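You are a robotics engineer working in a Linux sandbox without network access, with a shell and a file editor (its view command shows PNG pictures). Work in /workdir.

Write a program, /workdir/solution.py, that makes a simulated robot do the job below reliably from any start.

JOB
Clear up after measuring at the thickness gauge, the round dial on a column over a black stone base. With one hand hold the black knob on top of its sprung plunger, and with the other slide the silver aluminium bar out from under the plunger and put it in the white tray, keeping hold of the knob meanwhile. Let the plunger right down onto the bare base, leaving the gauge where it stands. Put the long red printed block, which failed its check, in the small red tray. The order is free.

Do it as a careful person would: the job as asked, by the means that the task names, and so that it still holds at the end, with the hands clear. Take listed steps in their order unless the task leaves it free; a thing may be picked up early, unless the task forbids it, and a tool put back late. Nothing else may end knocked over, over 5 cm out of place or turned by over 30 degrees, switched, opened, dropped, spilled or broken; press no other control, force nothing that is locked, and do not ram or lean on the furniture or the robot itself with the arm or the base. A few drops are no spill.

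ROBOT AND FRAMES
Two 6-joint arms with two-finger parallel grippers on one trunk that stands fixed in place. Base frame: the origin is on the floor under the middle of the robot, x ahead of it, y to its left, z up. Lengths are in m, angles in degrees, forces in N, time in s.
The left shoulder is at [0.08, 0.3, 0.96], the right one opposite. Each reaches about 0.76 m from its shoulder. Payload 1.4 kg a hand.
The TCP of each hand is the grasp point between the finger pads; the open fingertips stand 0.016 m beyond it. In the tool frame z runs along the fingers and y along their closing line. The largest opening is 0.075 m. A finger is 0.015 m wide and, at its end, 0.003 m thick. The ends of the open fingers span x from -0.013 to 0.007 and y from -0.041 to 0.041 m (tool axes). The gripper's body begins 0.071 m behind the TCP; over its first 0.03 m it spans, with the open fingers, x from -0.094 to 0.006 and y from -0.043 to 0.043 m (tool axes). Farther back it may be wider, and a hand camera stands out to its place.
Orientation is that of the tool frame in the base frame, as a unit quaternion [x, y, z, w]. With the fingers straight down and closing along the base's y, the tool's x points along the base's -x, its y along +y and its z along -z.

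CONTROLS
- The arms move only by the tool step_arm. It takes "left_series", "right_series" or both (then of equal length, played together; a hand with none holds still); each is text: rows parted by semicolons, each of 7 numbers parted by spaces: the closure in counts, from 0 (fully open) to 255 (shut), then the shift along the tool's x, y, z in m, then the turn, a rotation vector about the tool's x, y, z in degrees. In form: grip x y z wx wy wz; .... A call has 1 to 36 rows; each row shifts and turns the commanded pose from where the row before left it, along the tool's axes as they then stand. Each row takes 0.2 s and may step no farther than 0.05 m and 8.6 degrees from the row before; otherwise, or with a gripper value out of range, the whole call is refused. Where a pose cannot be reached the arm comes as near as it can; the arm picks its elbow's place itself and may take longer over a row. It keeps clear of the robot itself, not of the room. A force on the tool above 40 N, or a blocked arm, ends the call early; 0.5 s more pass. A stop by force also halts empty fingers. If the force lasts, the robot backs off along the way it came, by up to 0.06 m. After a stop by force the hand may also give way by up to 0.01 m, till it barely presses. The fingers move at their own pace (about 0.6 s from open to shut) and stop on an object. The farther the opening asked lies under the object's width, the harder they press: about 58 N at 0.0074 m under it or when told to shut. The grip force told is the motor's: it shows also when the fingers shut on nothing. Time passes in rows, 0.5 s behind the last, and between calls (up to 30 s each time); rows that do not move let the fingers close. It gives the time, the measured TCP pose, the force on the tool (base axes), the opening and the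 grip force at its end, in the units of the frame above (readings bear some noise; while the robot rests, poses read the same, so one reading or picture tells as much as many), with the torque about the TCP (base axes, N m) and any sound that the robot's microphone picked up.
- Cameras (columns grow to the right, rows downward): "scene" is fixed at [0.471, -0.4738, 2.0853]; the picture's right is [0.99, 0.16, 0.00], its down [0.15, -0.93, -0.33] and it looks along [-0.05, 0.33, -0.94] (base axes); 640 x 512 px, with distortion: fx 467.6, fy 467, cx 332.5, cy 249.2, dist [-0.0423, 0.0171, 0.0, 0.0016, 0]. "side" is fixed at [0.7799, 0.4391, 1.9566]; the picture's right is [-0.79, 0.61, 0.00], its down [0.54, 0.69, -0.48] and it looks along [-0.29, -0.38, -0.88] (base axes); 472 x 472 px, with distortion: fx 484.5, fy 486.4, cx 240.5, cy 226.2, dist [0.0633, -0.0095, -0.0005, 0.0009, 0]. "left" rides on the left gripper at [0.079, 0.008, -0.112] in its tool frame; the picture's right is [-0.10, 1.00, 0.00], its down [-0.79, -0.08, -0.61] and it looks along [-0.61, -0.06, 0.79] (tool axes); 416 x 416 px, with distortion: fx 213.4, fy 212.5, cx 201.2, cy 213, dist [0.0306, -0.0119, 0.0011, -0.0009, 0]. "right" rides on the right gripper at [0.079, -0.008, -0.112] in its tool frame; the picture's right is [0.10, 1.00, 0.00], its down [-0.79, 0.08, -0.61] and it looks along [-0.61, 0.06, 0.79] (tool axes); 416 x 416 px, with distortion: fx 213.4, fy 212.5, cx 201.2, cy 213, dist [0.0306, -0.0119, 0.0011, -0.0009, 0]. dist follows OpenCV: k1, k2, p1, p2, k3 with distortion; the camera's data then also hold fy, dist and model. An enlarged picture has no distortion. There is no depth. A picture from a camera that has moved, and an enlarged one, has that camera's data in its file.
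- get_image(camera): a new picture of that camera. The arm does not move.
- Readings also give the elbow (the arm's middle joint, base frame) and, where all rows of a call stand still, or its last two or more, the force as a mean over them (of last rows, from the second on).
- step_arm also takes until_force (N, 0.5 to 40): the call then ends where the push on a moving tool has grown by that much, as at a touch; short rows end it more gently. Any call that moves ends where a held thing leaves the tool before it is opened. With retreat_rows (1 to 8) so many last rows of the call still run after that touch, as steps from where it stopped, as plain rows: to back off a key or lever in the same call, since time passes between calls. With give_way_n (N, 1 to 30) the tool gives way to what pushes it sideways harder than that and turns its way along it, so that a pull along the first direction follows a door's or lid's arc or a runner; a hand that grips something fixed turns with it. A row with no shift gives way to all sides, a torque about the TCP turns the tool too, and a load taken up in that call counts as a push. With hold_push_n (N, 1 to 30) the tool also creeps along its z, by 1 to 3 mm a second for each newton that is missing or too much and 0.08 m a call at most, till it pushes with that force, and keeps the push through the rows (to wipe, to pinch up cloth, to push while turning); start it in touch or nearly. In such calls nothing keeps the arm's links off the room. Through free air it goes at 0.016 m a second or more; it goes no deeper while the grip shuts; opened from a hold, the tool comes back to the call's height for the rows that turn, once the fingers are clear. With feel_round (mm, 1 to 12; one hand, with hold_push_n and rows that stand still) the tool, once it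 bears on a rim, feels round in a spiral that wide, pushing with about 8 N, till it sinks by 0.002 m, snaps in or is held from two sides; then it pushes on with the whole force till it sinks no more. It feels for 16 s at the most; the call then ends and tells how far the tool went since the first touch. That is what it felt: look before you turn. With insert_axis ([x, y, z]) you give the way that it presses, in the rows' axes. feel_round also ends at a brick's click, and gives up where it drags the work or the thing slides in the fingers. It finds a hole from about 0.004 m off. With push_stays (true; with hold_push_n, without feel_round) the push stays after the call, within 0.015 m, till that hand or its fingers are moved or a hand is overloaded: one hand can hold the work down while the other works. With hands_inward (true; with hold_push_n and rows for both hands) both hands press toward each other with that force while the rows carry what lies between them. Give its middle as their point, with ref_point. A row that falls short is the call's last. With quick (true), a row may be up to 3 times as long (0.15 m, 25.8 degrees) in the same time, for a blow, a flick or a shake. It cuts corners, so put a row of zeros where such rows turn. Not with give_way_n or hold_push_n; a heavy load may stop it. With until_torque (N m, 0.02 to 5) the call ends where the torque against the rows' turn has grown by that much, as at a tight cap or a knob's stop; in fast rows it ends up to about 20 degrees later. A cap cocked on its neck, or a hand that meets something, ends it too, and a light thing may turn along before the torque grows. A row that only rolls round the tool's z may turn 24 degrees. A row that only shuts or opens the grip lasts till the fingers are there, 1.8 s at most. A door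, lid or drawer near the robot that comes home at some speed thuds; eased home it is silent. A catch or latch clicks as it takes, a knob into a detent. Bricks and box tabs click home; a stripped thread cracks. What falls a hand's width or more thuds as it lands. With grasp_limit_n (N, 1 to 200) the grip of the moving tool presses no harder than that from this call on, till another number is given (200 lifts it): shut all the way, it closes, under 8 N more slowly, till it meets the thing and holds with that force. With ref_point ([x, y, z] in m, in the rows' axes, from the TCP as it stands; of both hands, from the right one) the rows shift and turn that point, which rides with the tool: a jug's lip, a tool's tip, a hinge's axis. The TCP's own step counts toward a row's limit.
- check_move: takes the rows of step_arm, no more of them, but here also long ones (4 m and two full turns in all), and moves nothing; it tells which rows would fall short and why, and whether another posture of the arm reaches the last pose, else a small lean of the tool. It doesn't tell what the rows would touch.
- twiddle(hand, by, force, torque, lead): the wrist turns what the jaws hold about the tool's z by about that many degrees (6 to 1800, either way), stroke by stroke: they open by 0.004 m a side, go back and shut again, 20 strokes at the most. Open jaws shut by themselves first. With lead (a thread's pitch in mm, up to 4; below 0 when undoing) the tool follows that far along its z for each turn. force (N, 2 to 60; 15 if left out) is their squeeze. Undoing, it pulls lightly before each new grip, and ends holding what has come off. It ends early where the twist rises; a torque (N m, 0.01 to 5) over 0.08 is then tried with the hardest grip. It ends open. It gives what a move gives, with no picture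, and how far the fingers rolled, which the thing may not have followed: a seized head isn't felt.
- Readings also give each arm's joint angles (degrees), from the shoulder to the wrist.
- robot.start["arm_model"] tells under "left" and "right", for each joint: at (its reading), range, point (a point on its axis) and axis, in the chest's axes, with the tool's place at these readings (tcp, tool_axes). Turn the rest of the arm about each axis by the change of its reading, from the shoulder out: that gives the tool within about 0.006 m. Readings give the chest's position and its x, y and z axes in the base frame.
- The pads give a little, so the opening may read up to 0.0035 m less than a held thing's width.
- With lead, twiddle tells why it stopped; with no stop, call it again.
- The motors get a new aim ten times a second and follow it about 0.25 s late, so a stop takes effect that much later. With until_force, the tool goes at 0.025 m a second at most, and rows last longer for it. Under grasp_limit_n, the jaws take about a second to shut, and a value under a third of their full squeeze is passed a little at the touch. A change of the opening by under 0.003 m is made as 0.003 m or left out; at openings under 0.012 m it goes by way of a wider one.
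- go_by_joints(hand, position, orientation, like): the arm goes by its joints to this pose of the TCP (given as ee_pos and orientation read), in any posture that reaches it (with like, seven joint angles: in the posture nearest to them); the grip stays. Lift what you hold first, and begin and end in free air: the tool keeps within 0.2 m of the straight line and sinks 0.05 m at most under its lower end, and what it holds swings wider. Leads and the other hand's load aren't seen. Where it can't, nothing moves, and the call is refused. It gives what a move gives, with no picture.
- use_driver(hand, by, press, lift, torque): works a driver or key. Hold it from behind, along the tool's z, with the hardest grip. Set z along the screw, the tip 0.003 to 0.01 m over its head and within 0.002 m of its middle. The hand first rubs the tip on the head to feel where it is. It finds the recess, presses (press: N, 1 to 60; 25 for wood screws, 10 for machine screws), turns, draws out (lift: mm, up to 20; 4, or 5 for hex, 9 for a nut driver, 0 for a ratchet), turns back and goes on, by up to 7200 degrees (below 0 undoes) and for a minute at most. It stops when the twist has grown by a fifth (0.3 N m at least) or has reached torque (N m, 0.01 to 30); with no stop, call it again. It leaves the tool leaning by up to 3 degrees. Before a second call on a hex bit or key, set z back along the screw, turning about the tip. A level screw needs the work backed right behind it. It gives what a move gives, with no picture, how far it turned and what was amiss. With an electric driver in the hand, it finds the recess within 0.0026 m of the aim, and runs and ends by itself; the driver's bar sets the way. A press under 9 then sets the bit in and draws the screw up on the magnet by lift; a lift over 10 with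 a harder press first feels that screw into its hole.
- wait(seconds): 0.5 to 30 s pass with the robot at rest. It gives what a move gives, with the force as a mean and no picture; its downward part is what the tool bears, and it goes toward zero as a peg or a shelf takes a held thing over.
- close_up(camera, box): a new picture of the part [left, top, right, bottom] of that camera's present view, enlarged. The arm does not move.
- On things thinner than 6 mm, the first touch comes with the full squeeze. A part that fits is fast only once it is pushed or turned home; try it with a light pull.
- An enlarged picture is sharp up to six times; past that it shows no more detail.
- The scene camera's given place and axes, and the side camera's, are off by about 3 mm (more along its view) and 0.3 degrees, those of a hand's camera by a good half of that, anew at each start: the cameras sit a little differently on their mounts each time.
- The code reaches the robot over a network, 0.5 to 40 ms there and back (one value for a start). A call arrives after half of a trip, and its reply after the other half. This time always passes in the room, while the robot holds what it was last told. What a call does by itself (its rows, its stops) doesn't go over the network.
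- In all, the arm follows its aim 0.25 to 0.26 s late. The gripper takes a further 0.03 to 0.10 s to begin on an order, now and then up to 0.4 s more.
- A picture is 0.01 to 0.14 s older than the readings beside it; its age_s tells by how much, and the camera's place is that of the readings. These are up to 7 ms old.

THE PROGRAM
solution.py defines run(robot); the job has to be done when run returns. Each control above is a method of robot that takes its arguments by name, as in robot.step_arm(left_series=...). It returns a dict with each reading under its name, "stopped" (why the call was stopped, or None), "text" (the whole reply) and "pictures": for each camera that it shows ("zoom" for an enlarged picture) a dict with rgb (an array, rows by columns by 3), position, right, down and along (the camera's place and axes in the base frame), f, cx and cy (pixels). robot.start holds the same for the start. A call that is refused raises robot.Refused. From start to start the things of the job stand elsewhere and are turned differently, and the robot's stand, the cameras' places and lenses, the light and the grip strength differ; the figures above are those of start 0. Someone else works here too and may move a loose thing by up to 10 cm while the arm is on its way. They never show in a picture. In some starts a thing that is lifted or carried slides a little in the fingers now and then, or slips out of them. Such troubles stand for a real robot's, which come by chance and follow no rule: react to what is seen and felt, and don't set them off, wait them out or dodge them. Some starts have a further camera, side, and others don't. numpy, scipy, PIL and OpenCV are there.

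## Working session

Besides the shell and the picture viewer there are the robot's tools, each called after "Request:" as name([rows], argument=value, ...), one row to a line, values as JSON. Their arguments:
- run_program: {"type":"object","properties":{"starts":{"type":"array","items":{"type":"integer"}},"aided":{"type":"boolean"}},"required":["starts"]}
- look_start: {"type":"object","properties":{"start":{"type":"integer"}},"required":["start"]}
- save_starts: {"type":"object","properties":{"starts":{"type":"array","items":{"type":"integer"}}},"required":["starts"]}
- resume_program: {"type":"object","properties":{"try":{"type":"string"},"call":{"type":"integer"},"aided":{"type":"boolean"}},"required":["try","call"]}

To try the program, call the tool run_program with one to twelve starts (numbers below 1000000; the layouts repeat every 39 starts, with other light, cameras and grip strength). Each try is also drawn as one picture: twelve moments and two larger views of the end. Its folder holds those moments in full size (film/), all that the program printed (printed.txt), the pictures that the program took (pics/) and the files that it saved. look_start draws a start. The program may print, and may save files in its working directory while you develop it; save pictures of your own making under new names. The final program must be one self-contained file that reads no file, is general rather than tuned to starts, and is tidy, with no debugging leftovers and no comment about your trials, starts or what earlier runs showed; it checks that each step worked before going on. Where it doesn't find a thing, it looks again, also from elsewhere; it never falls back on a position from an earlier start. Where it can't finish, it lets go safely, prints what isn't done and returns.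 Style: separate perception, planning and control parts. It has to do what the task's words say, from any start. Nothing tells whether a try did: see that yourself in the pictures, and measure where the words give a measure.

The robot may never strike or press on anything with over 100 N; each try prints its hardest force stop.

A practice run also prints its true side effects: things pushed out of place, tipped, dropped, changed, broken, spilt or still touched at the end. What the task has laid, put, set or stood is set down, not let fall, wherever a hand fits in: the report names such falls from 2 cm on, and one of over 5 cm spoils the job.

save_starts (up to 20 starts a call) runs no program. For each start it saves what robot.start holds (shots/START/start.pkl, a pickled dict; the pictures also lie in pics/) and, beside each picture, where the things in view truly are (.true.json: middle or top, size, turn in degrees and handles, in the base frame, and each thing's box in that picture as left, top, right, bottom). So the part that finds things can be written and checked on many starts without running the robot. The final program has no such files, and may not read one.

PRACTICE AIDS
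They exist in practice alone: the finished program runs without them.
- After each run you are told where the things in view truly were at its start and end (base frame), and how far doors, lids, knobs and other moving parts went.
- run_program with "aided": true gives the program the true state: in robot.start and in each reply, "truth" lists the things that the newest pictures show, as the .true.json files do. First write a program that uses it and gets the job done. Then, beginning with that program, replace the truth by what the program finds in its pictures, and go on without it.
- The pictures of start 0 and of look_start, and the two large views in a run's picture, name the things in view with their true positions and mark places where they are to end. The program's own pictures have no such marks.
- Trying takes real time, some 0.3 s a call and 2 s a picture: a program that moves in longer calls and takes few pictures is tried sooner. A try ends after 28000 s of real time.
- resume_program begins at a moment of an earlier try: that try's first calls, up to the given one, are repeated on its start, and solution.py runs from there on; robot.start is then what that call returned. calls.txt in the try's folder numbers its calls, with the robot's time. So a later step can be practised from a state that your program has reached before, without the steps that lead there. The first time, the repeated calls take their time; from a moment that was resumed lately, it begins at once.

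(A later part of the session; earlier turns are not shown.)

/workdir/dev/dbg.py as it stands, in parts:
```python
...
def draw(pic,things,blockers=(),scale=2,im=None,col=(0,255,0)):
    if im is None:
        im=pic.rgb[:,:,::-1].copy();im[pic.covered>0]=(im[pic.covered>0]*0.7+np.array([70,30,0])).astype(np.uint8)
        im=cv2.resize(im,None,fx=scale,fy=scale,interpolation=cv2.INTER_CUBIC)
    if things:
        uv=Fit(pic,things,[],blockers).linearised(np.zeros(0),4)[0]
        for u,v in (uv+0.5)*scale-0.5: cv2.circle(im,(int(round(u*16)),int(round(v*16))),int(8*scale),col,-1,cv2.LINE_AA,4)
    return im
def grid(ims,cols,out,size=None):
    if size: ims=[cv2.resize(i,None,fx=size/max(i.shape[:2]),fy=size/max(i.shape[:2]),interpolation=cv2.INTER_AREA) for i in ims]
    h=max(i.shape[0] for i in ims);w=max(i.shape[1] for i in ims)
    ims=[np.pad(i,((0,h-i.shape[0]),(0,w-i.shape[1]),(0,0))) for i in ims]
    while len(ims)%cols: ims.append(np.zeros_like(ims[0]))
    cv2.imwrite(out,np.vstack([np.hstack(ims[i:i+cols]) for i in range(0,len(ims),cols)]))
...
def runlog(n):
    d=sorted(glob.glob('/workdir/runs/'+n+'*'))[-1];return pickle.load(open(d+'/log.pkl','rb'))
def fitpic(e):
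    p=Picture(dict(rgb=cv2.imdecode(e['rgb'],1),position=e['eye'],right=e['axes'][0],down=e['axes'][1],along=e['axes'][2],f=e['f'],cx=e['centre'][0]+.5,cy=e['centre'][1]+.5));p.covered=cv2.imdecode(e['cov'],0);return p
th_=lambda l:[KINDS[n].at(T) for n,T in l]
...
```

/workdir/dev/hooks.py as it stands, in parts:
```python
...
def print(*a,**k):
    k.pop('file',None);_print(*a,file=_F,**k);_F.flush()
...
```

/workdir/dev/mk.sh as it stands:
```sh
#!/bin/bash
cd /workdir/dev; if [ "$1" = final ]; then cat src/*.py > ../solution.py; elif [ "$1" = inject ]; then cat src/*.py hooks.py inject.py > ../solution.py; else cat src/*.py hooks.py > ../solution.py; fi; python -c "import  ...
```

View /tmp/a.png

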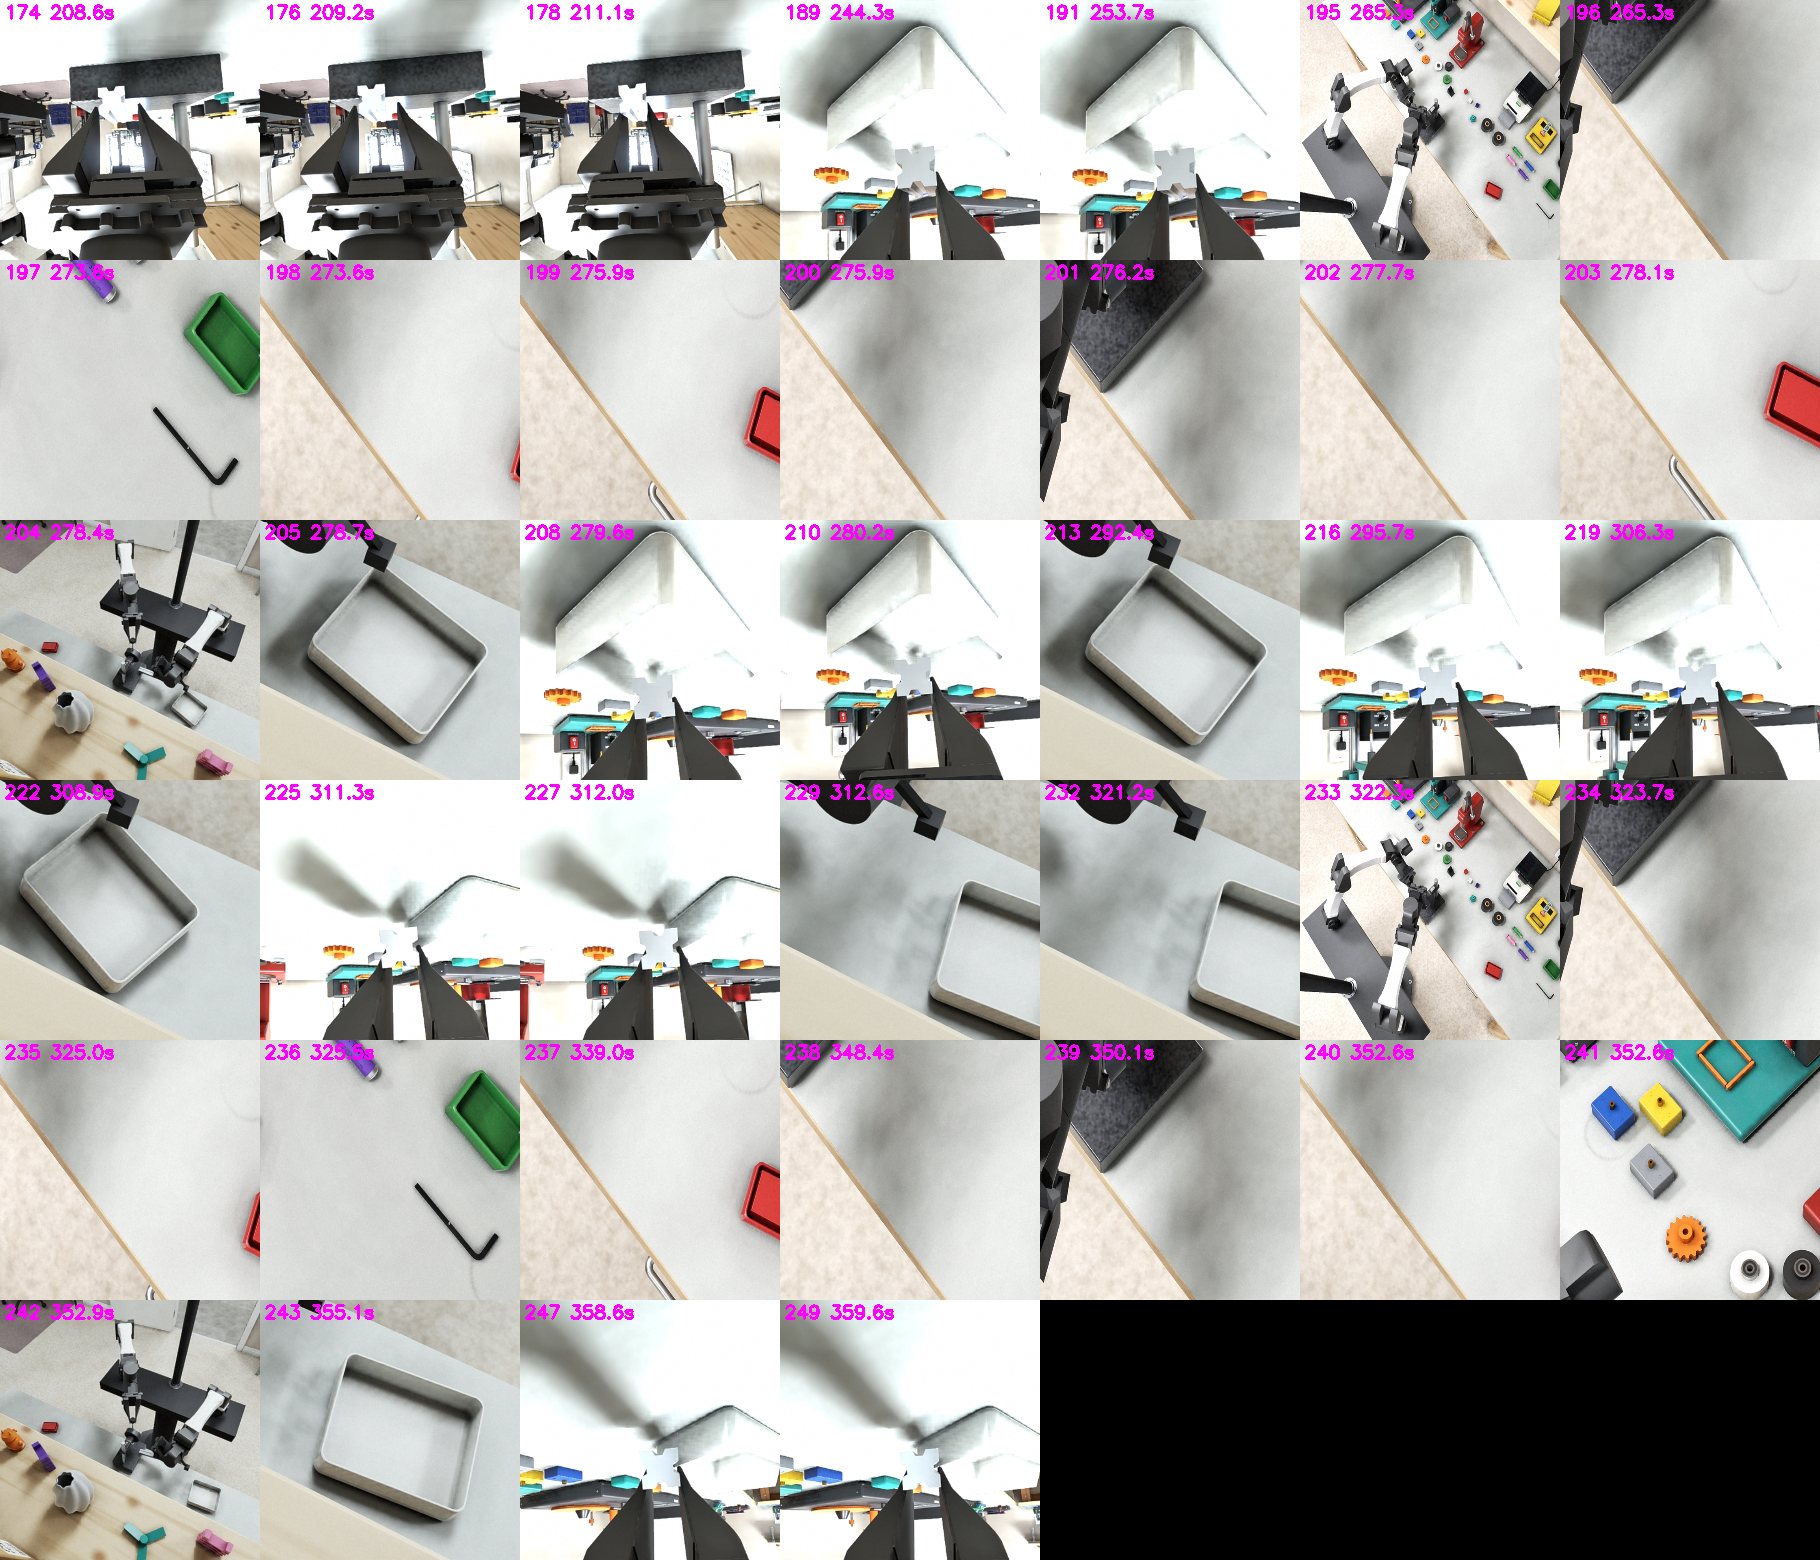

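```bash
cd /workdir/dev; for v in src_v1? src_v2?; do echo "$v: $(grep -h -A5 'def home(' $v/*.py | tr -s ' \n' ' ' | cut -c1-420)"; done | awk '{k=$0; sub(/^[^:]*:/,"",k); if(k!=p) print; p=k}'; cat src/20_picture.py; ./mk.sh
```

```text
src_v10: 
src_v21:  def home(self, tray): """Where a tray belongs. Unless it has been moved, by whomever, its latest pose tells that best.""" now = self[tray].pose first = min((self.homes[tray.name] @ pose(turn(Z, yaw)) for yaw in (0, 180)), key=lambda T: apart(T, now)[1]) return first if tray.name in self.handled or 0.03 < apart(first, now)[0] < 0.12 else now 
# ======================================================================================
# Perception: pictures, and fitting the shapes to the edges in them
# ======================================================================================

FAINT = 0.012                      # slope of log brightness per pixel that half counts as an edge
BY_CHANCE = 0.45                   # share of a thing's edges that a wrong fit may find borne out


def sample(image, uv):
    """Bilinear values of an image at a two-dimensional array of pixel positions."""
    return cv2.remap(image, uv.astype(np.float32), None, cv2.INTER_LINEAR)


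class Picture:
    """An undistorted picture with its camera."""

    def __init__(self, data):
        self.rgb = np.asarray(data["rgb"])
        self.eye = np.array(data["position"], float)
        self.axes = np.array([data["right"], data["down"], data["along"]], float)
        self.f = data["f"]
        self.centre = np.array([data["cx"], data["cy"]]) - 0.5
        self.size = np.array(self.rgb.shape[1::-1])
        self.covered = np.zeros(self.rgb.shape[:2], np.uint8)
        self._slopes, self._fields = None, {}

    def move(self, T):
        self.eye, self.axes = apply(T, self.eye), self.axes @ T[:3, :3].T

    def depth(self, points):
        return (points - self.eye) @ self.axes[2]

    def project(self, points):
        own = (points - self.eye) @ self.axes.T
        return self.centre + self.f * own[..., :2] / np.maximum(own[..., 2:], 0.01)

    def fill(self, mask, points, value=1):
        """Paints the convex hull of some points."""
        hull = cv2.convexHull(np.round(self.project(points)).astype(np.int32))
        cv2.fillConvexPoly(mask, hull, value)

    def shows(self, points, border=3):
        """Which points lie in the picture and are not covered by the robot."""
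        uv = np.round(self.project(points)).astype(int)
        inside = (uv >= border).all(1) & (uv < self.size - border).all(1) & (self.depth(points) > 0.02)
        uv = np.clip(uv, 0, self.size - 1)
        return inside & (self.covered[uv[:, 1], uv[:, 0]] == 0)

    @property
    def slopes(self):
        """Slopes of each colour's log brightness along the columns and along the rows."""
        if self._slopes is None:
            level = cv2.GaussianBlur(np.log(self.rgb.astype(np.float32) + 25), (0, 0), 0.8)
            self._slopes = [cv2.Sobel(level, -1, 1 - k, k, scale=0.125) for k in (0, 1)]
        return self._slopes

    def edge_field(self, blur):
        """Thinned edges as blurred vectors of doubled angle; plain texture averages out in it."""
        if not self._fields:
            gx, gy = self.slopes
            doubled = np.dstack([(gx * gx - gy * gy).mean(2), (2 * gx * gy).mean(2)])
            doubled = cv2.GaussianBlur(doubled, (0, 0), 0.7)
            power = np.linalg.norm(doubled, axis=2) + 1e-12
            angle = np.arctan2(doubled[..., 1], doubled[..., 0]) / 2
            grid = np.dstack(np.meshgrid(*map(np.arange, self.size)))
            across = np.dstack([np.cos(angle), np.sin(angle)])
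            crest = (power >= sample(power, grid + across)) & (power >= sample(power, grid - across))
            self._fields[0] = doubled * (crest / (power + FAINT ** 2))[..., None]
        if blur not in self._fields:
            self._fields[blur] = cv2.GaussianBlur(self._fields[0], (0, 0), blur) * np.float32(2.5 * blur)
        return self._fields[blur]

    def edges_across(self, uv, normals, reach):
        """Offsets and strengths (0 to 1) of the edges that cross short lines along the normals."""
        offsets = np.arange(-reach, reach + 0.1, 0.5)
        tangents = normals[:, ::-1] * (1, -1)
        line = uv[:, None] + offsets[:, None] * normals[:, None]
        gx, gy = (sum(sample(g, line + k * tangents[:, None]) for k in (-1.5, 0, 1.5)) / 3 for g in self.slopes)
        nx, ny = normals[:, 0, None, None], normals[:, 1, None, None]
        across = np.sqrt(((gx * nx + gy * ny) ** 2).mean(2))
        lengthwise = np.sqrt(((gx * ny - gy * nx) ** 2).mean(2))
        before, here, after = across[:, :-2], across[:, 1:-1], across[:, 2:]
        power = np.maximum(here - 1.5 * lengthwise[:, 1:-1], 0) ** 2
        strength = power / (power + FAINT ** 2) * ((here >= before) & (here > after))
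        fine = 0.25 * (after - before) / np.maximum(2 * here - before - after, 1e-9)
        return offsets[1:-1] + np.clip(fine, -0.25, 0.25), strength


class Freedoms:
    """Ways in which some of the fitted things may move together. Each row of twists is a
    shift (m) and a rotation vector (degrees) about the pivot, as large as is to be expected."""

    def __init__(self, members, pivot, twists):
        self.members, self.pivot, self.twists = list(members), np.asarray(pivot), np.atleast_2d(twists)

    def motion(self, amounts):
        twist = amounts @ self.twists
        rotation = turn(twist[3:], 1)
        return pose(rotation, self.pivot - rotation @ self.pivot + twist[:3])

    def velocities(self, points):
        return self.twists[:, :3] + np.cross(np.radians(self.twists[:, 3:]), (points - self.pivot)[:, None])


def sliding(members, pivot, spread, spread_yaw):
    """The freedoms of things that lie on a level surface."""
    return Freedoms(members, pivot, np.diag([spread, spread, 0, 0, 0, spread_yaw])[[0, 1, 5]])


def floating(members, pivot, spread, spread_turn):
    return Freedoms(members, pivot, np.diag([spread] * 3 + [spread_turn] * 3))


class Fit:
    """Moves things within their freedoms until their edges lie on those of a picture.
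    Afterwards .things holds them as found, .seen how many points of each one's edges are in
    view, and .support which share of these the picture bears out."""

    def __init__(self, picture, things, freedoms, blockers=()):
        self.picture, self.start, self.freedoms, self.blockers = picture, things, freedoms, list(blockers)
        ends = np.cumsum([0] + [len(group.twists) for group in freedoms])
        self.slices = [slice(a, b) for a, b in zip(ends, ends[1:])]
        self.amounts, self.certainty = np.zeros(ends[-1]), np.eye(ends[-1])
        self.things, self.score = things, 0.0
        self.support, self.seen = np.zeros(len(things)), np.zeros(len(things), int)

    def placed(self, amounts):
        poses = [thing.pose for thing in self.start]
        for group, part in zip(self.freedoms, self.slices):
            motion = group.motion(amounts[part])
            for k in group.members:
                poses[k] = motion @ poses[k]
        return [thing.at(T) for thing, T in zip(self.start, poses)]

    def linearised(self, amounts, spacing):
        """Visible edge points: pixel, normal, owner, and the pixel's change with each amount."""
        picture, things = self.picture, self.placed(amounts)
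        parts = [thing.edges(picture.eye, spacing * max(picture.depth(thing.middle), 0.08) / picture.f)
                 for thing in things]
        points, directions = (np.vstack(column) for column in zip(*parts))
        owner = np.repeat(np.arange(len(things)), [len(part[0]) for part in parts])
        uv = picture.project(points)
        tangents = (picture.project(points + 1e-4 * directions) - uv) * (picture.depth(points) / picture.f)[:, None]
        length = np.linalg.norm(tangents, axis=1)
        keep = picture.shows(points) & (np.diff(np.cumsum(np.minimum(length / 0.5e-4, 1)) // 1, prepend=0) > 0)
        for thing in things + self.blockers:
            keep[keep] = ~thing.hides(picture.eye, points[keep])
        points, uv, owner = points[keep], uv[keep], owner[keep]
        normals = (tangents[keep] / length[keep, None])[:, ::-1] * (1, -1)
        change = np.zeros((len(uv), 2, len(amounts)))
        for group, part in zip(self.freedoms, self.slices):
            own = np.isin(owner, group.members)
            nudged = picture.project(points[own, None] + 0.01 * group.velocities(points[own]))
            change[own, :, part] = (nudged - uv[own, None]).transpose(0, 2, 1) / 0.01
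        return uv, normals, owner, change

    def guesses(self, count):
        """The best few amounts from a random search that narrows over ever sharper edges."""
        uv, normals, _, change = self.linearised(self.amounts, 7)
        if len(uv) < 10:
            return []
        random = np.random.default_rng(0)
        pick = random.permutation(len(uv))[:220]
        uv, normals, change = uv[pick], normals[pick], change[pick]
        doubled = np.stack([normals[:, 0] ** 2 - normals[:, 1] ** 2, 2 * normals[:, 0] * normals[:, 1]], 1)
        across = np.einsum("ni,nik->nk", normals, change)
        stiffness, ways = np.linalg.eigh(across.T @ across / len(uv))
        pixels = np.sqrt(np.maximum(stiffness, 1e-9))
        flat = change.reshape(-1, len(self.amounts)).T.astype(np.float32)

        def rate(amounts, blur):
            at = uv.astype(np.float32) + (amounts.astype(np.float32) @ flat).reshape(len(amounts), -1, 2)
            value = np.einsum("mni,ni->m", sample(self.picture.edge_field(blur), at), doubled) / len(uv)
            return value - 0.004 * (amounts ** 2).sum(1)

        def best(amounts, blur, most):
            order = amounts[np.argsort(-rate(amounts, blur))[:1500]]
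            kept = []
            while len(order) and len(kept) < most:
                kept.append(order[0])
                order = order[np.linalg.norm((order - order[0]) @ ways * pixels, axis=1) > blur]
            return np.array(kept)

        blurs = [blur for blur in (8, 5, 3, 2, 1.5) if blur <= max(pixels.max() / 2, 2)]
        kept = best(1.3 * random.standard_normal((8000, len(self.amounts))), blurs[0], 80)
        for blur, most in zip(np.repeat(blurs, 2), itertools.chain((60, 40, 30), itertools.repeat(20))):
            steps = random.standard_normal((4000, len(self.amounts))) * np.minimum(0.6 * blur / pixels, 0.6)
            kept = best(np.vstack([kept, kept[np.arange(4000) % len(kept)] + steps @ ways.T]), blur, most)
        return kept[:count]

    def refined(self, amounts, widths):
        """A copy whose edges are drawn onto the picture's, counting those within a narrowing width."""
        result = Fit(self.picture, self.start, self.freedoms, self.blockers)
        for width in widths:
            uv, normals, owner, change = self.linearised(amounts, 4)
            if len(uv) < 10:
                return result
            offsets, strength = self.picture.edges_across(uv, normals, np.ceil(3 * width + 1))
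            across = np.einsum("ni,nik->nk", normals, change)
            step = np.zeros(len(amounts))
            for _ in range(4):
                near = strength * np.exp(-0.5 * ((offsets - (across @ step)[:, None]) / width) ** 2)
                total = near.sum(1)
                aim = (near * offsets).sum(1) / (total + 1e-9)
                weighted = across.T * (total / (total + 0.25)) * 0.1 / width ** 2
                certainty = weighted @ across + np.eye(len(step))
                step = np.linalg.solve(certainty, weighted @ aim - amounts)
            amounts = amounts + step
        found = near.max(1)
        result.amounts, result.certainty, result.things = amounts, certainty, self.placed(amounts)
        result.seen = np.bincount(owner, minlength=len(self.start))
        result.support = np.bincount(owner, found, len(self.start)) / np.maximum(result.seen, 1)
        result.score = found.sum() / (len(found) + 10) - 0.003 * amounts @ amounts - result.clash
        return result

    def solved(self, tries=5):
        results = [self.refined(guess, (3, 2, 1.3)) for guess in [self.amounts, *self.guesses(tries)]]
        return self.refined(max(results, key=lambda result: result.score).amounts, (1.3, 1.0, 1.0))

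    @property
    def clash(self):
        """What is taken off the support because things would pass through the walls of trays."""
        return max(overlap(self.things, self.blockers) - 0.001, 0) / 0.015

    @property
    def evidence(self):
        """By how many edge points the first thing is borne out beyond what chance gives."""
        return (self.support[0] - self.clash - BY_CHANCE) * self.seen[0]


def likeliest(picture, guesses, freedom, blockers):
    """The best of the fits of one thing that start from several guesses."""
    return max((Fit(picture, [guess], [freedom], blockers).solved(3) for guess in guesses),
               key=lambda fit: fit.evidence)


3008 ../solution.py
```

Request:
run_program(starts=[897], aided=true)

```text
start 897: the program ran to its end; ended at 370 s after 333 calls; force stops 0; side effects: none; picture: runs/075_start897/film.png
truly, at the start (base frame, m): thickness gauge lifting knob middle [0.497, -0.02, 1.087], slid to 0.0195 (shut 0.0, open 0.04); profile offcut middle [0.502, -0.01, 0.91], turned -90.0 degrees; flake tray middle [0.555, 0.307, 0.88], turned 165.0 degrees; rough printed block middle [0.493, -0.326, 0.872], turned -7.0 degrees; red parts tray middle [0.586, -0.488, 0.873], turned 111.0 degrees; thickness gauge middle [0.53, -0.02, 0.975], turned -90.0 degrees; thickness gauge zero button middle [0.48, -0.02, 1.003], slid to -0.0 (shut 0.0, open 0.003); assembly bench prints drawer middle [0.646, -0.47, 0.745], slid to 0.0 (shut 0.0, open 0.33); thickness gauge power switch middle [0.56, -0.02, 1.037], turned to -12.0 degrees (shut -12.0, open 12.0); assembly bench fittings drawer middle [0.646, 0.08, 0.745], slid to 0.0 (shut 0.0, open 0.33); printed gear middle [0.76, 0.27, 0.869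], turned -90.0 degrees; printed knob middle [0.75, -0.17, 0.871], turned -90.0 degrees; ribbon roll middle [0.78, -0.34, 0.881], turned -90.0 degrees; ribbon roll middle [0.78, -0.25, 0.881], turned -90.0 degrees; printed housing middle [0.78, 0.36, 0.869], turned -90.0 degrees; battery cell middle [0.765, -0.46, 0.869], turned -90.0 degrees
truly, at the end (base frame, m): thickness gauge lifting knob middle [0.497, -0.02, 1.067], slid to -0.0 (shut 0.0, open 0.04); profile offcut middle [0.542, 0.156, 0.87], turned -14.0 degrees; flake tray middle [0.555, 0.307, 0.88], turned 165.0 degrees; rough printed block middle [0.584, -0.484, 0.876], turned -155.0 degrees; red parts tray middle [0.587, -0.482, 0.873], turned 115.0 degrees; assembly bench prints drawer middle [0.646, -0.47, 0.745], slid to 0.0 (shut 0.0, open 0.33)
truly, parts that move: thickness gauge lifting knob slides from 0 (shut) to 40 (open) mm: 19.5 at the start, -0 to 35.2 on the way, -0 at the end; thickness gauge zero button slides from 0 (shut) to 3 (open) mm: -0 at the start, -0 to -0 on the way, -0 at the end; assembly bench prints drawer slides from 0 (shut) to 330 (open) mm: 0 at the start, 0 to 0 on the way, 0 at the end; thickness gauge power switch turns from -12 (shut) to 12 (open) degrees: -12 at the start, -12 to -12 on the way, -12 at the end; assembly bench fittings drawer slides from 0 (shut) to 330 (open) mm: 0 at the start, 0 to 0 on the way, 0 at the end; cell tester cradle spring contact slides from 0 (shut) to 5 (open) mm: -0 at the start, -0 to -0 on the way, -0 at the end; second printed roller bearing slides from 0 (shut) to 6 (open) mm: 0 at the start, 0 to 0 on the way, 0 at the end; first printed roller bearing slides from 0 (shut) to 6 (open) mm: 0 at the start, 0 to 0 on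 the way, 0 at the end
 169.9 the white tray is not where it was
 178.7 the white tray is not where it was
 195.2 the white tray is not where it was
 209.6 the white tray is not where it was
 211.7 the white tray is not where it was
 225.9 the white tray is not where it was
 228.3 the white tray is not where it was
 251.9 the white tray is not where it was
 266.0 the white tray is not where it was
 267.7 the white tray is not where it was
 281.7 the white tray is not where it was
 283.4 the white tray is not where it was
 297.2 the white tray is not where it was
 298.9 the white tray is not where it was
 313.5 the white tray is not where it was
 315.5 the white tray is not where it was
 330.5 the white tray is not where it was
 332.3 the white tray is not where it was
NOT DONE putting the bar in the white tray the white tray is not where it was
```

```bash
cd /workdir/dev; cat dbg.py; cat hooks.py | head -90; grep -n "white\|tray" ../runs/075_start897/log.txt | sed -n 1,200p | cut -c1-220 | tail -62 | head -30
```

```text
import sys,json,glob,pickle,time,os
import numpy as np,cv2
np.set_printoptions(precision=4,suppress=True,linewidth=170)
def source(upto='99'):
    return ''.join(open(f).read() for f in sorted(glob.glob('/workdir/dev/src/*.py')) if os.path.basename(f)[:2]<=upto)
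exec(compile(source(),'solution_src','exec'),globals())
def loadpic(f):
    f=f.rsplit('.',1)[0] if f.endswith(('.png','.json')) else f
    d=json.load(open(f+'.json'));d['rgb']=cv2.imread(f+'.png')[:,:,::-1].copy();return Picture(d)
def draw(pic,things,blockers=(),scale=2,im=None,col=(0,255,0)):
    if im is None:
        im=pic.rgb[:,:,::-1].copy();im[pic.covered>0]=(im[pic.covered>0]*0.7+np.array([70,30,0])).astype(np.uint8)
        im=cv2.resize(im,None,fx=scale,fy=scale,interpolation=cv2.INTER_CUBIC)
    if things:
        uv=Fit(pic,things,[],blockers).linearised(np.zeros(0),4)[0]
        for u,v in (uv+0.5)*scale-0.5: cv2.circle(im,(int(round(u*16)),int(round(v*16))),int(8*scale),col,-1,cv2.LINE_AA,4)
    return im
def grid(ims,cols,out,size=None):
    if size: ims=[cv2.resize(i,None,fx=size/max(i.shape[:2]),fy=size/max(i.shape[:2]),interpolation=cv2.INTER_AREA) for i in ims]
    h=max(i.shape[0] for i in ims);w=max(i.shape[1] for i in ims)
    ims=[np.pad(i,((0,h-i.shape[0]),(0,w-i.shape[1]),(0,0))) for i in ims]
    while len(ims)%cols: ims.append(np.zeros_like(ims[0]))
    cv2.imwrite(out,np.vstack([np.hstack(ims[i:i+cols]) for i in range(0,len(ims),cols)]))
def shot_truth(s):
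    T={}
    for f in glob.glob(f'/workdir/shots/{s%39}/pics/*.true.json'):
        for t in json.load(open(f))['things']: T[t['name']]=t
    return T
def true_things(T):
    b=T['profile offcut'];k=T['thickness gauge lifting knob'];yaw=b['yaw']+90
    g=np.array(k['centre'])-turn(Z,yaw)@[PLUNGER_X,0,0] if 'thickness gauge' not in T else T['thickness gauge']['centre']
    G=standing(g[0],g[1],yaw)
    o={'gauge':GAUGE.at(G),'plunger':PLUNGER.at(G@pose(place=(PLUNGER_X,0,STONE+k['now']))),'bar':BAR.at(standing(*b['centre'][:2],b['yaw'],b['foot_top_z'][0]))}
    for n,th,dy in(('flake tray',WHITE_TRAY,90),('rough printed block',BLOCK,90),('red parts tray',RED_TRAY,0)):
        o[th.name]=th.at(standing(*T[n]['centre'][:2],T[n]['yaw']+dy))
    return o
KINDS={k.name:k for k in(GAUGE,PLUNGER,BAR,BLOCK,WHITE_TRAY,RED_TRAY,FINGERS)}
def runlog(n):
    d=sorted(glob.glob('/workdir/runs/'+n+'*'))[-1];return pickle.load(open(d+'/log.pkl','rb'))
def fitpic(e):
    p=Picture(dict(rgb=cv2.imdecode(e['rgb'],1),position=e['eye'],right=e['axes'][0],down=e['axes'][1],along=e['axes'][2],f=e['f'],cx=e['centre'][0]+.5,cy=e['centre'][1]+.5));p.covered=cv2.imdecode(e['cov'],0);return p
th_=lambda l:[KINDS[n].at(T) for n,T in l]
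def gam(im,g=0.6): return (255*(im/255.)**g).astype(np.uint8)
TN={'gauge':'thickness gauge','plunger':'thickness gauge lifting knob','bar':'profile offcut','white tray':'flake tray','block':'rough printed block','red tray':'red parts tray'}
def tru(e,name):
    for t in e['truth'] or []:
        if t['name']==TN[name]: return t
def refit(e,sub={}):
    g=lambda l:[sub.get(n,KINDS.get(n)).at(T) for n,T in l]
    return Fit(fitpic(e),g(e['start']),[Freedoms(*f) for f in e['fr']],g(e['bl'])).solved()


# ---------------- dev hooks
import pickle,time,traceback
np.set_printoptions(precision=4,suppress=True,linewidth=200)
_L={'follow':[],'fits':[],'pic':None,'n':0,'rig':None,'truth':None}
_F=open('log.txt','w');_print=print
def print(*a,**k):
    k.pop('file',None);_print(*a,file=_F,**k);_F.flush()
def _wrap(cls,name,after=None,before=None):
    old=getattr(cls,name)
    def new(self,*a,**k):
        if before: before(self,*a,**k)
        r=old(self,*a,**k)
        if after: after(self,r,*a,**k)
        return r
    setattr(cls,name,new)
def _t(): return '%6.1f'%_L['rig'].readings['t']
def _nm(a): return ','.join(getattr(x,'name',getattr(x,'side','')) for x in a if hasattr(x,'name') or hasattr(x,'side'))
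class _Px:
    def __init__(s,r): s._r=r
    def __getattr__(s,n): return getattr(s._r,n)
    def close_up(s,**k):
        r=s._r.close_up(**k);t=r.get('truth')
        if isinstance(t,dict): t=t.get('things',t)
        _L['truth']=t;_L['cam']=k['camera'];return r
def _rig(self,r,robot): _L['rig']=self;self.robot=_Px(robot)
_wrap(Rig,'__init__',_rig)
def _step(self,r,**k):
    ex=[f'{a}: {b}' for a,b in self.readings.items() if a=='stopped' and b or 'reach' in a or 'sound' in a or 'hear' in a]
    if r or ex: print(_t(),'  !!',r,ex)
_wrap(Rig,'step',_step)
def _fol(self,r,post):
    _L['follow'].append((self.side,_L['rig'].readings['t'],np.array(post),self.joints,self.way,self.sag.copy(),self.order,self.closure,_L['rig'].readings[self.side+'_contact_force']))
_wrap(Hand,'follow',_fol)
def _set0(self,*a,**k): _L['n']=len(_L['follow']);_L['m']=difference(self.pose,a[0])[0]
def _set(self,r,goal,w,*a,**k):
    if len(_L['follow'])>_L['n']: print(_t(),'   settle',self.side[0],len(_L['follow'])-_L['n'],np.round(1000*_L['m'],1),'->',np.round(1000*difference(self.pose,goal)[0],1),'%.1f'%self.miss(goal,w))
_wrap(Hand,'settle',_set,_set0)
def _cr0(self,goal,*a,**k): _L['c']=(len(_L['follow']),self.pose[:3,3],goal)
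def _cr(self,r,goal,*a,**k):
    n,p,g=_L['c'];d=g[:3,3]-p;d/=np.linalg.norm(d)+1e-9;P=np.array([self.arm.tool(f[3])[:3,3]-p for f in _L['follow'][n:]]);off=P-np.outer(P@d,d)
    print(_t(),'   creep',self.side[0],len(P),'len %.0f'%(1000*np.linalg.norm(g[:3,3]-p)),'off',np.round(1000*np.linalg.norm(off,axis=1),1),'F',_L['rig'].readings[self.side+'_contact_force'])
_wrap(Hand,'creep',_cr,_cr0)
def _grip(self,r,*a): print(_t(),'   grip',self.side[0],a,'%.1f'%(1000*self.opening),_L['rig'].readings[self.side+'_grip_force'])
_wrap(Hand,'shut',_grip)
def _op(self,r,*a): print(_t(),'   open',self.side[0],['%.1f'%(1e3*x) for x in a],'%.1f'%(1000*self.opening),_L['rig'].readings[self.side+'_grip_force'])
_wrap(Hand,'open',_op)
def _sol(self,r,*a):
    if _L.get('mute'): return
    p=self.picture;_L['last']=r
    uv=r.linearised(r.amounts,4)[0]
    im=p.rgb[:,:,::-1].copy();im[p.covered>0]=(im[p.covered>0]*0.8+np.array([50,20,0])).astype(np.uint8)
    for u,v in uv: cv2.circle(im,(int(u*16),int(v*16)),10,(0,255,0),-1,cv2.LINE_AA,4)
    for h in _L['rig'].hands.values():
        if h.load and _L['cam']==h.side:
            for u,v in Fit(p,[h.held],[],r.things).linearised(np.zeros(0),4)[0]: cv2.circle(im,(int(u*16),int(v*16)),10,(0,200,255),-1,cv2.LINE_AA,4)
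    k=len(_L['fits']);cv2.putText(im,f'{k} {_t()} {r.things[0].name} {r.support[0]:.2f}',(4,16),0,0.55,(255,0,255),2)
    cv2.imwrite(f'fit{k:03d}.jpg',im)
    _L['fits'].append(dict(t=_L['rig'].readings['t'],rgb=cv2.imencode('.png',p.rgb)[1],cov=cv2.imencode('.png',p.covered)[1],eye=p.eye,axes=p.axes,f=p.f,centre=p.centre,start=[(t.name,t.pose) for t in self.start],end=[(t.name,t.pose) for t in r.things],fr=[(g.members,g.pivot,g.twists) for g in self.freedoms],bl=[(t.name,t.pose) for t in self.blockers],support=r.support,seen=r.seen,truth=_L['truth'],cam=_L['cam'],hands={n:(h.pose,h.read_pose,h.joints,h.opening) for n,h in _L['rig'].hands.items()}))
_wrap(Fit,'solved',_sol)
_lik=likeliest
def likeliest(*a):
    _L['mute']=True;r=_lik(*a);_L['mute']=False;_L.setdefault('lik',[]).append(r);return r
_fi=fit_resting
def fit_resting(*a):
    _L['fi']=_fi(*a);return _L['fi']
def _ml0(self,hand,p): _L['h0']=hand.held;_L['lik']=[]
def _ml(self,r,hand,p):
    a,b=_L['h0'],hand.held;T=hand.pose;ax=np.array([np.cross(T[:3,1],Z),T[:3,1],Z])
    print(_t(),'   load',' '.join('%.2f/%d'%(F.support[0],F.seen[0]) for F in _L['lik']),np.round(1000*ax@(b.middle-a.middle),1),'%.1f'%apart(a.pose,b.pose)[1])
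_wrap(Eyes,'measure_load',_ml,_ml0)
def _li(self,r,hand,kind,tray,*a):
    F=_L['fi']
    if F is None: return print(_t(),'  round none')
    _sol(F,F);print(_t(),f'  round#{len(_L["fits"])-1}',tray,r,'%.2f/%d'%(F.support[0],F.seen[0]),np.round(F.things[0].middle,3),'tilt %.0f'%np.degrees(np.arccos(min(F.things[0].pose[2,2],1))))
_wrap(Eyes,'look_round',_li)
def _lk0(self,hand,*a,**k): _L['p0']=hand.pose
def _lk(self,r,hand,*kinds,**k):
    F=_L['last'];sh,sp=difference(_L['p0'],hand.pose)
    print(_t(),f'  look#{len(_L["fits"])-1}',hand.side[0],_nm(kinds),len(r),np.round(F.support,2),F.seen,'corr',np.round(sh*1000,1),np.round(sp,1),'own',np.round(F.amounts[:-6],1))
_wrap(Eyes,'look',_lk,_lk0)
def _ex(self,r,cam,g): print(_t(),f'  examine#{len(_L["fits"])-1}',cam,g.name,'%.2f'%r[1],np.round(r[0][0].middle,3),'%.0f'%yaw_of(r[0][0].pose),np.round(_L['last'].support,2))
_wrap(Eyes,'examine',_ex)
def _mm(self,r,hand): print(_t(),'  mount',hand.side,'%.2f'%_L['last'].score,None if hand.calibration.mount is None else np.round(1000*hand.calibration.mount[:3,3],1))
_wrap(Eyes,'measure_mount',_mm)
for _n in [n for n in vars(Worker) if not n.startswith('_') and n not in('space','travel','look','check_load','run','fallen','check_knob','plunger_rest','withdraw','choose_end')]:
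    _wrap(Worker,_n,None,(lambda n:lambda self,*a,**k:print(_t(),n,self.hand.side[0],_nm(a)))(_n))
_rp=Job.report
def _rep(self,what,sb):
291: 269.8   examine#113 scene white tray 0.26 [ 0.493 -0.394  0.88 ] -90 [0.26]
292: 269.8   examine#114 side white tray 0.87 [0.553 0.303 0.88 ] 75 [0.87]
293: 269.8 lay l white tray
294: 269.8 carry_over l white tray
296: 278.3   look#115 l white tray 0 [0.39] [338] corr [0. 0. 0.] [0. 0. 0.] own [ 0.2  0.1 -0.3]
298: 281.7   look#116 l white tray 0 [0.3] [334] corr [0. 0. 0.] [0. 0. 0.] own [ 0.5  0.1 -0.3]
299: 281.7 SETBACK the white tray is not where it was
300: 281.7 clear_rim l white tray
301: 283.4 SETBACK the white tray is not where it was
304: 283.4 put l bar,white tray
305: 283.4 locate l white tray
306: 285.5   examine#117 scene white tray 0.35 [ 0.493 -0.147  0.88 ] -90 [0.35]
307: 285.5   examine#118 scene white tray 0.30 [ 0.767 -0.716  0.88 ] -0 [0.3]
308: 285.5   examine#119 scene white tray 0.25 [ 0.493 -0.331  0.88 ] -90 [0.25]
309: 285.5   examine#120 scene white tray 0.26 [ 0.493 -0.367  0.88 ] -90 [0.26]
310: 285.5   examine#121 scene white tray 0.17 [ 0.493 -0.226  0.88 ] -90 [0.17]
311: 285.5   examine#122 scene white tray 0.31 [ 0.493 -0.155  0.88 ] -90 [0.31]
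312: 285.5   examine#123 scene white tray 0.26 [0.808 0.363 0.88 ] 0 [0.26]
313: 285.5   examine#124 side white tray 0.87 [0.553 0.303 0.88 ] 75 [0.87]
314: 285.5 lay l white tray
315: 285.5 carry_over l white tray
317: 293.7   look#125 l white tray 0 [0.36] [337] corr [0. 0. 0.] [0. 0. 0.] own [ 0.4  0.2 -0.3]
319: 297.2   look#126 l white tray 0 [0.34] [341] corr [0. 0. 0.] [0. 0. 0.] own [ 0.5  0.3 -0.2]
320: 297.2 SETBACK the white tray is not where it was
321: 297.2 clear_rim l white tray
322: 298.9 SETBACK the white tray is not where it was
325: 298.9 put l bar,white tray
326: 298.9 locate l white tray
327: 301.0   examine#127 scene white tray 0.34 [ 0.493 -0.147  0.88 ] -90 [0.34]
328: 301.0   examine#128 scene white tray 0.30 [ 0.767 -0.716  0.88 ] -0 [0.3]
```

```bash
cd /workdir/dev; export OMP_NUM_THREADS=1; grep -n "look#.* l white\|load \|SETB" ../runs/075_start897/log.txt | cut -c1-150 | sed -n 8,46p; cat > m15.py <<'E'
from dbg import *
L=runlog('075_start897');ims=[]
ks=[k for k,e in enumerate(L['fits']) if e['cam']=='left' and e['end'][0][0]=='white tray']
for k in ks[:1]+ks[2:3]+ks[4:5]+ks[-1:]:
    e=L['fits'][k];p=fitpic(e);ims.append(cv2.putText(draw(p,th_(e['end']),th_(e['bl']),scale=1),'%d %.2f'%(k,e['support'][0]),(5,30),0,1,(255,0,255),2))
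    ims.append(np.clip((p.rgb[:,:,::-1].astype(float)-215)*6.3,0,255).astype(np.uint8))
    print(p.rgb.shape,[(p.rgb.min(2)>=v).mean().round(2) for v in (240,245,250,253,255)])
grid(ims,4,'/tmp/a.png')
E
PYTHONPATH=.:$PYTHONPATH python m15.py
```

```text
161: 166.4   look#54 l white tray 0 [0.38] [390] corr [0. 0. 0.] [0. 0. 0.] own [ 0.8  0.8 -0.1]
162: 169.9    load 0.76/59 0.75/58 [-0.1  0.1  0.1] 0.1
163: 169.9   look#55 l white tray 0 [0.39] [397] corr [0. 0. 0.] [0. 0. 0.] own [ 0.9  0.9 -0. ]
164: 169.9 SETBACK the white tray is not where it was
166: 178.7 SETBACK the white tray is not where it was
174: 188.0    load 0.59/55 0.79/51 [-0.7 -0.  -1.2] 2.6
175: 188.0   look#57 l white tray 1 [0.41] [378] corr [-0.8 -2.3 -2.1] [-1.9 -0.7 -0.2] own [0.3 0.  0.1]
180: 191.8    load 0.72/53 0.72/52 [0.2 0.  0.2] 0.1
181: 191.8   look#58 l white tray 0 [0.39] [413] corr [0. 0. 0.] [0. 0. 0.] own [-0.2 -0.3 -0.1]
182: 195.2    load 0.67/54 0.68/53 [0.  0.  0.1] 0.1
183: 195.2   look#59 l white tray 0 [0.37] [411] corr [0. 0. 0.] [0. 0. 0.] own [-0.3 -0.5 -0.2]
184: 195.2 SETBACK the white tray is not where it was
200: 206.3    load 0.71/52 0.69/54 [0.3 0.1 1. ] 1.2
201: 206.3   look#69 l white tray 0 [0.35] [394] corr [0. 0. 0.] [0. 0. 0.] own [-0.1 -0.5 -0.1]
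202: 209.6    load 0.68/37 0.66/39 [-0.  -0.   0.1] 0.0
203: 209.6   look#70 l white tray 0 [0.3] [312] corr [0. 0. 0.] [0. 0. 0.] own [ 0.3 -0.2 -0.2]
204: 209.6 SETBACK the white tray is not where it was
206: 211.7 SETBACK the white tray is not where it was
222: 222.4    load 0.56/44 0.75/30 [ 0.  -0.   0.5] 0.5
223: 222.4   look#80 l white tray 0 [0.37] [347] corr [0. 0. 0.] [0. 0. 0.] own [ 0.3  0.3 -0.3]
224: 225.9    load 0.45/48 0.56/52 [0.  0.  0.1] 0.1
225: 225.9   look#81 l white tray 0 [0.25] [350] corr [0. 0. 0.] [0. 0. 0.] own [ 0.1 -0.  -0.5]
226: 225.9 SETBACK the white tray is not where it was
228: 228.3 SETBACK the white tray is not where it was
244: 239.8    load 0.61/45 0.60/46 [-0.2 -0.  -0.4] 0.4
245: 239.8   look#91 l white tray 0 [0.38] [347] corr [0. 0. 0.] [0. 0. 0.] own [ 0.4  0.1 -0.2]
246: 243.3    load 0.56/45 0.72/33 [-0.1 -0.  -0. ] 0.2
247: 243.3   look#92 l white tray 1 [0.42] [349] corr [-0.3 -0.7 -7. ] [-3.7  0.4 -0.6] own [ 0.3 -0.1 -0.1]
253: 248.5    load 0.68/51 0.60/56 [-0.  -0.   0.3] 1.0
254: 248.5   look#93 l white tray 0 [0.24] [410] corr [0. 0. 0.] [0. 0. 0.] own [-0.  -0.1 -0. ]
255: 251.9    load 0.76/48 0.69/52 [ 0. -0.  0.] 0.0
256: 251.9   look#94 l white tray 0 [0.35] [411] corr [0. 0. 0.] [0. 0. 0.] own [-0.  -0.2 -0. ]
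257: 251.9 SETBACK the white tray is not where it was
273: 263.1    load 0.83/43 [-0.   0.1  0.4] 0.5
274: 263.1   look#104 l white tray 0 [0.37] [371] corr [0. 0. 0.] [0. 0. 0.] own [ 0.1 -0.2 -0.2]
275: 266.0    load 0.82/36 [-0.1  0.  -0.2] 0.1
276: 266.0   look#105 l white tray 0 [0.32] [311] corr [0. 0. 0.] [0. 0. 0.] own [ 0.3 -0.2 -0.2]
277: 266.0 SETBACK the white tray is not where it was
279: 267.7 SETBACK the white tray is not where it was
(416, 416, 3) [np.float64(0.51), np.float64(0.49), np.float64(0.47), np.float64(0.46), np.float64(0.28)]
(416, 416, 3) [np.float64(0.44), np.float64(0.42), np.float64(0.4), np.float64(0.38), np.float64(0.23)]
(416, 416, 3) [np.float64(0.47), np.float64(0.46), np.float64(0.44), np.float64(0.43), np.float64(0.26)]
(416, 416, 3) [np.float64(0.48), np.float64(0.46), np.float64(0.44), np.float64(0.43), np.float64(0.26)]
```

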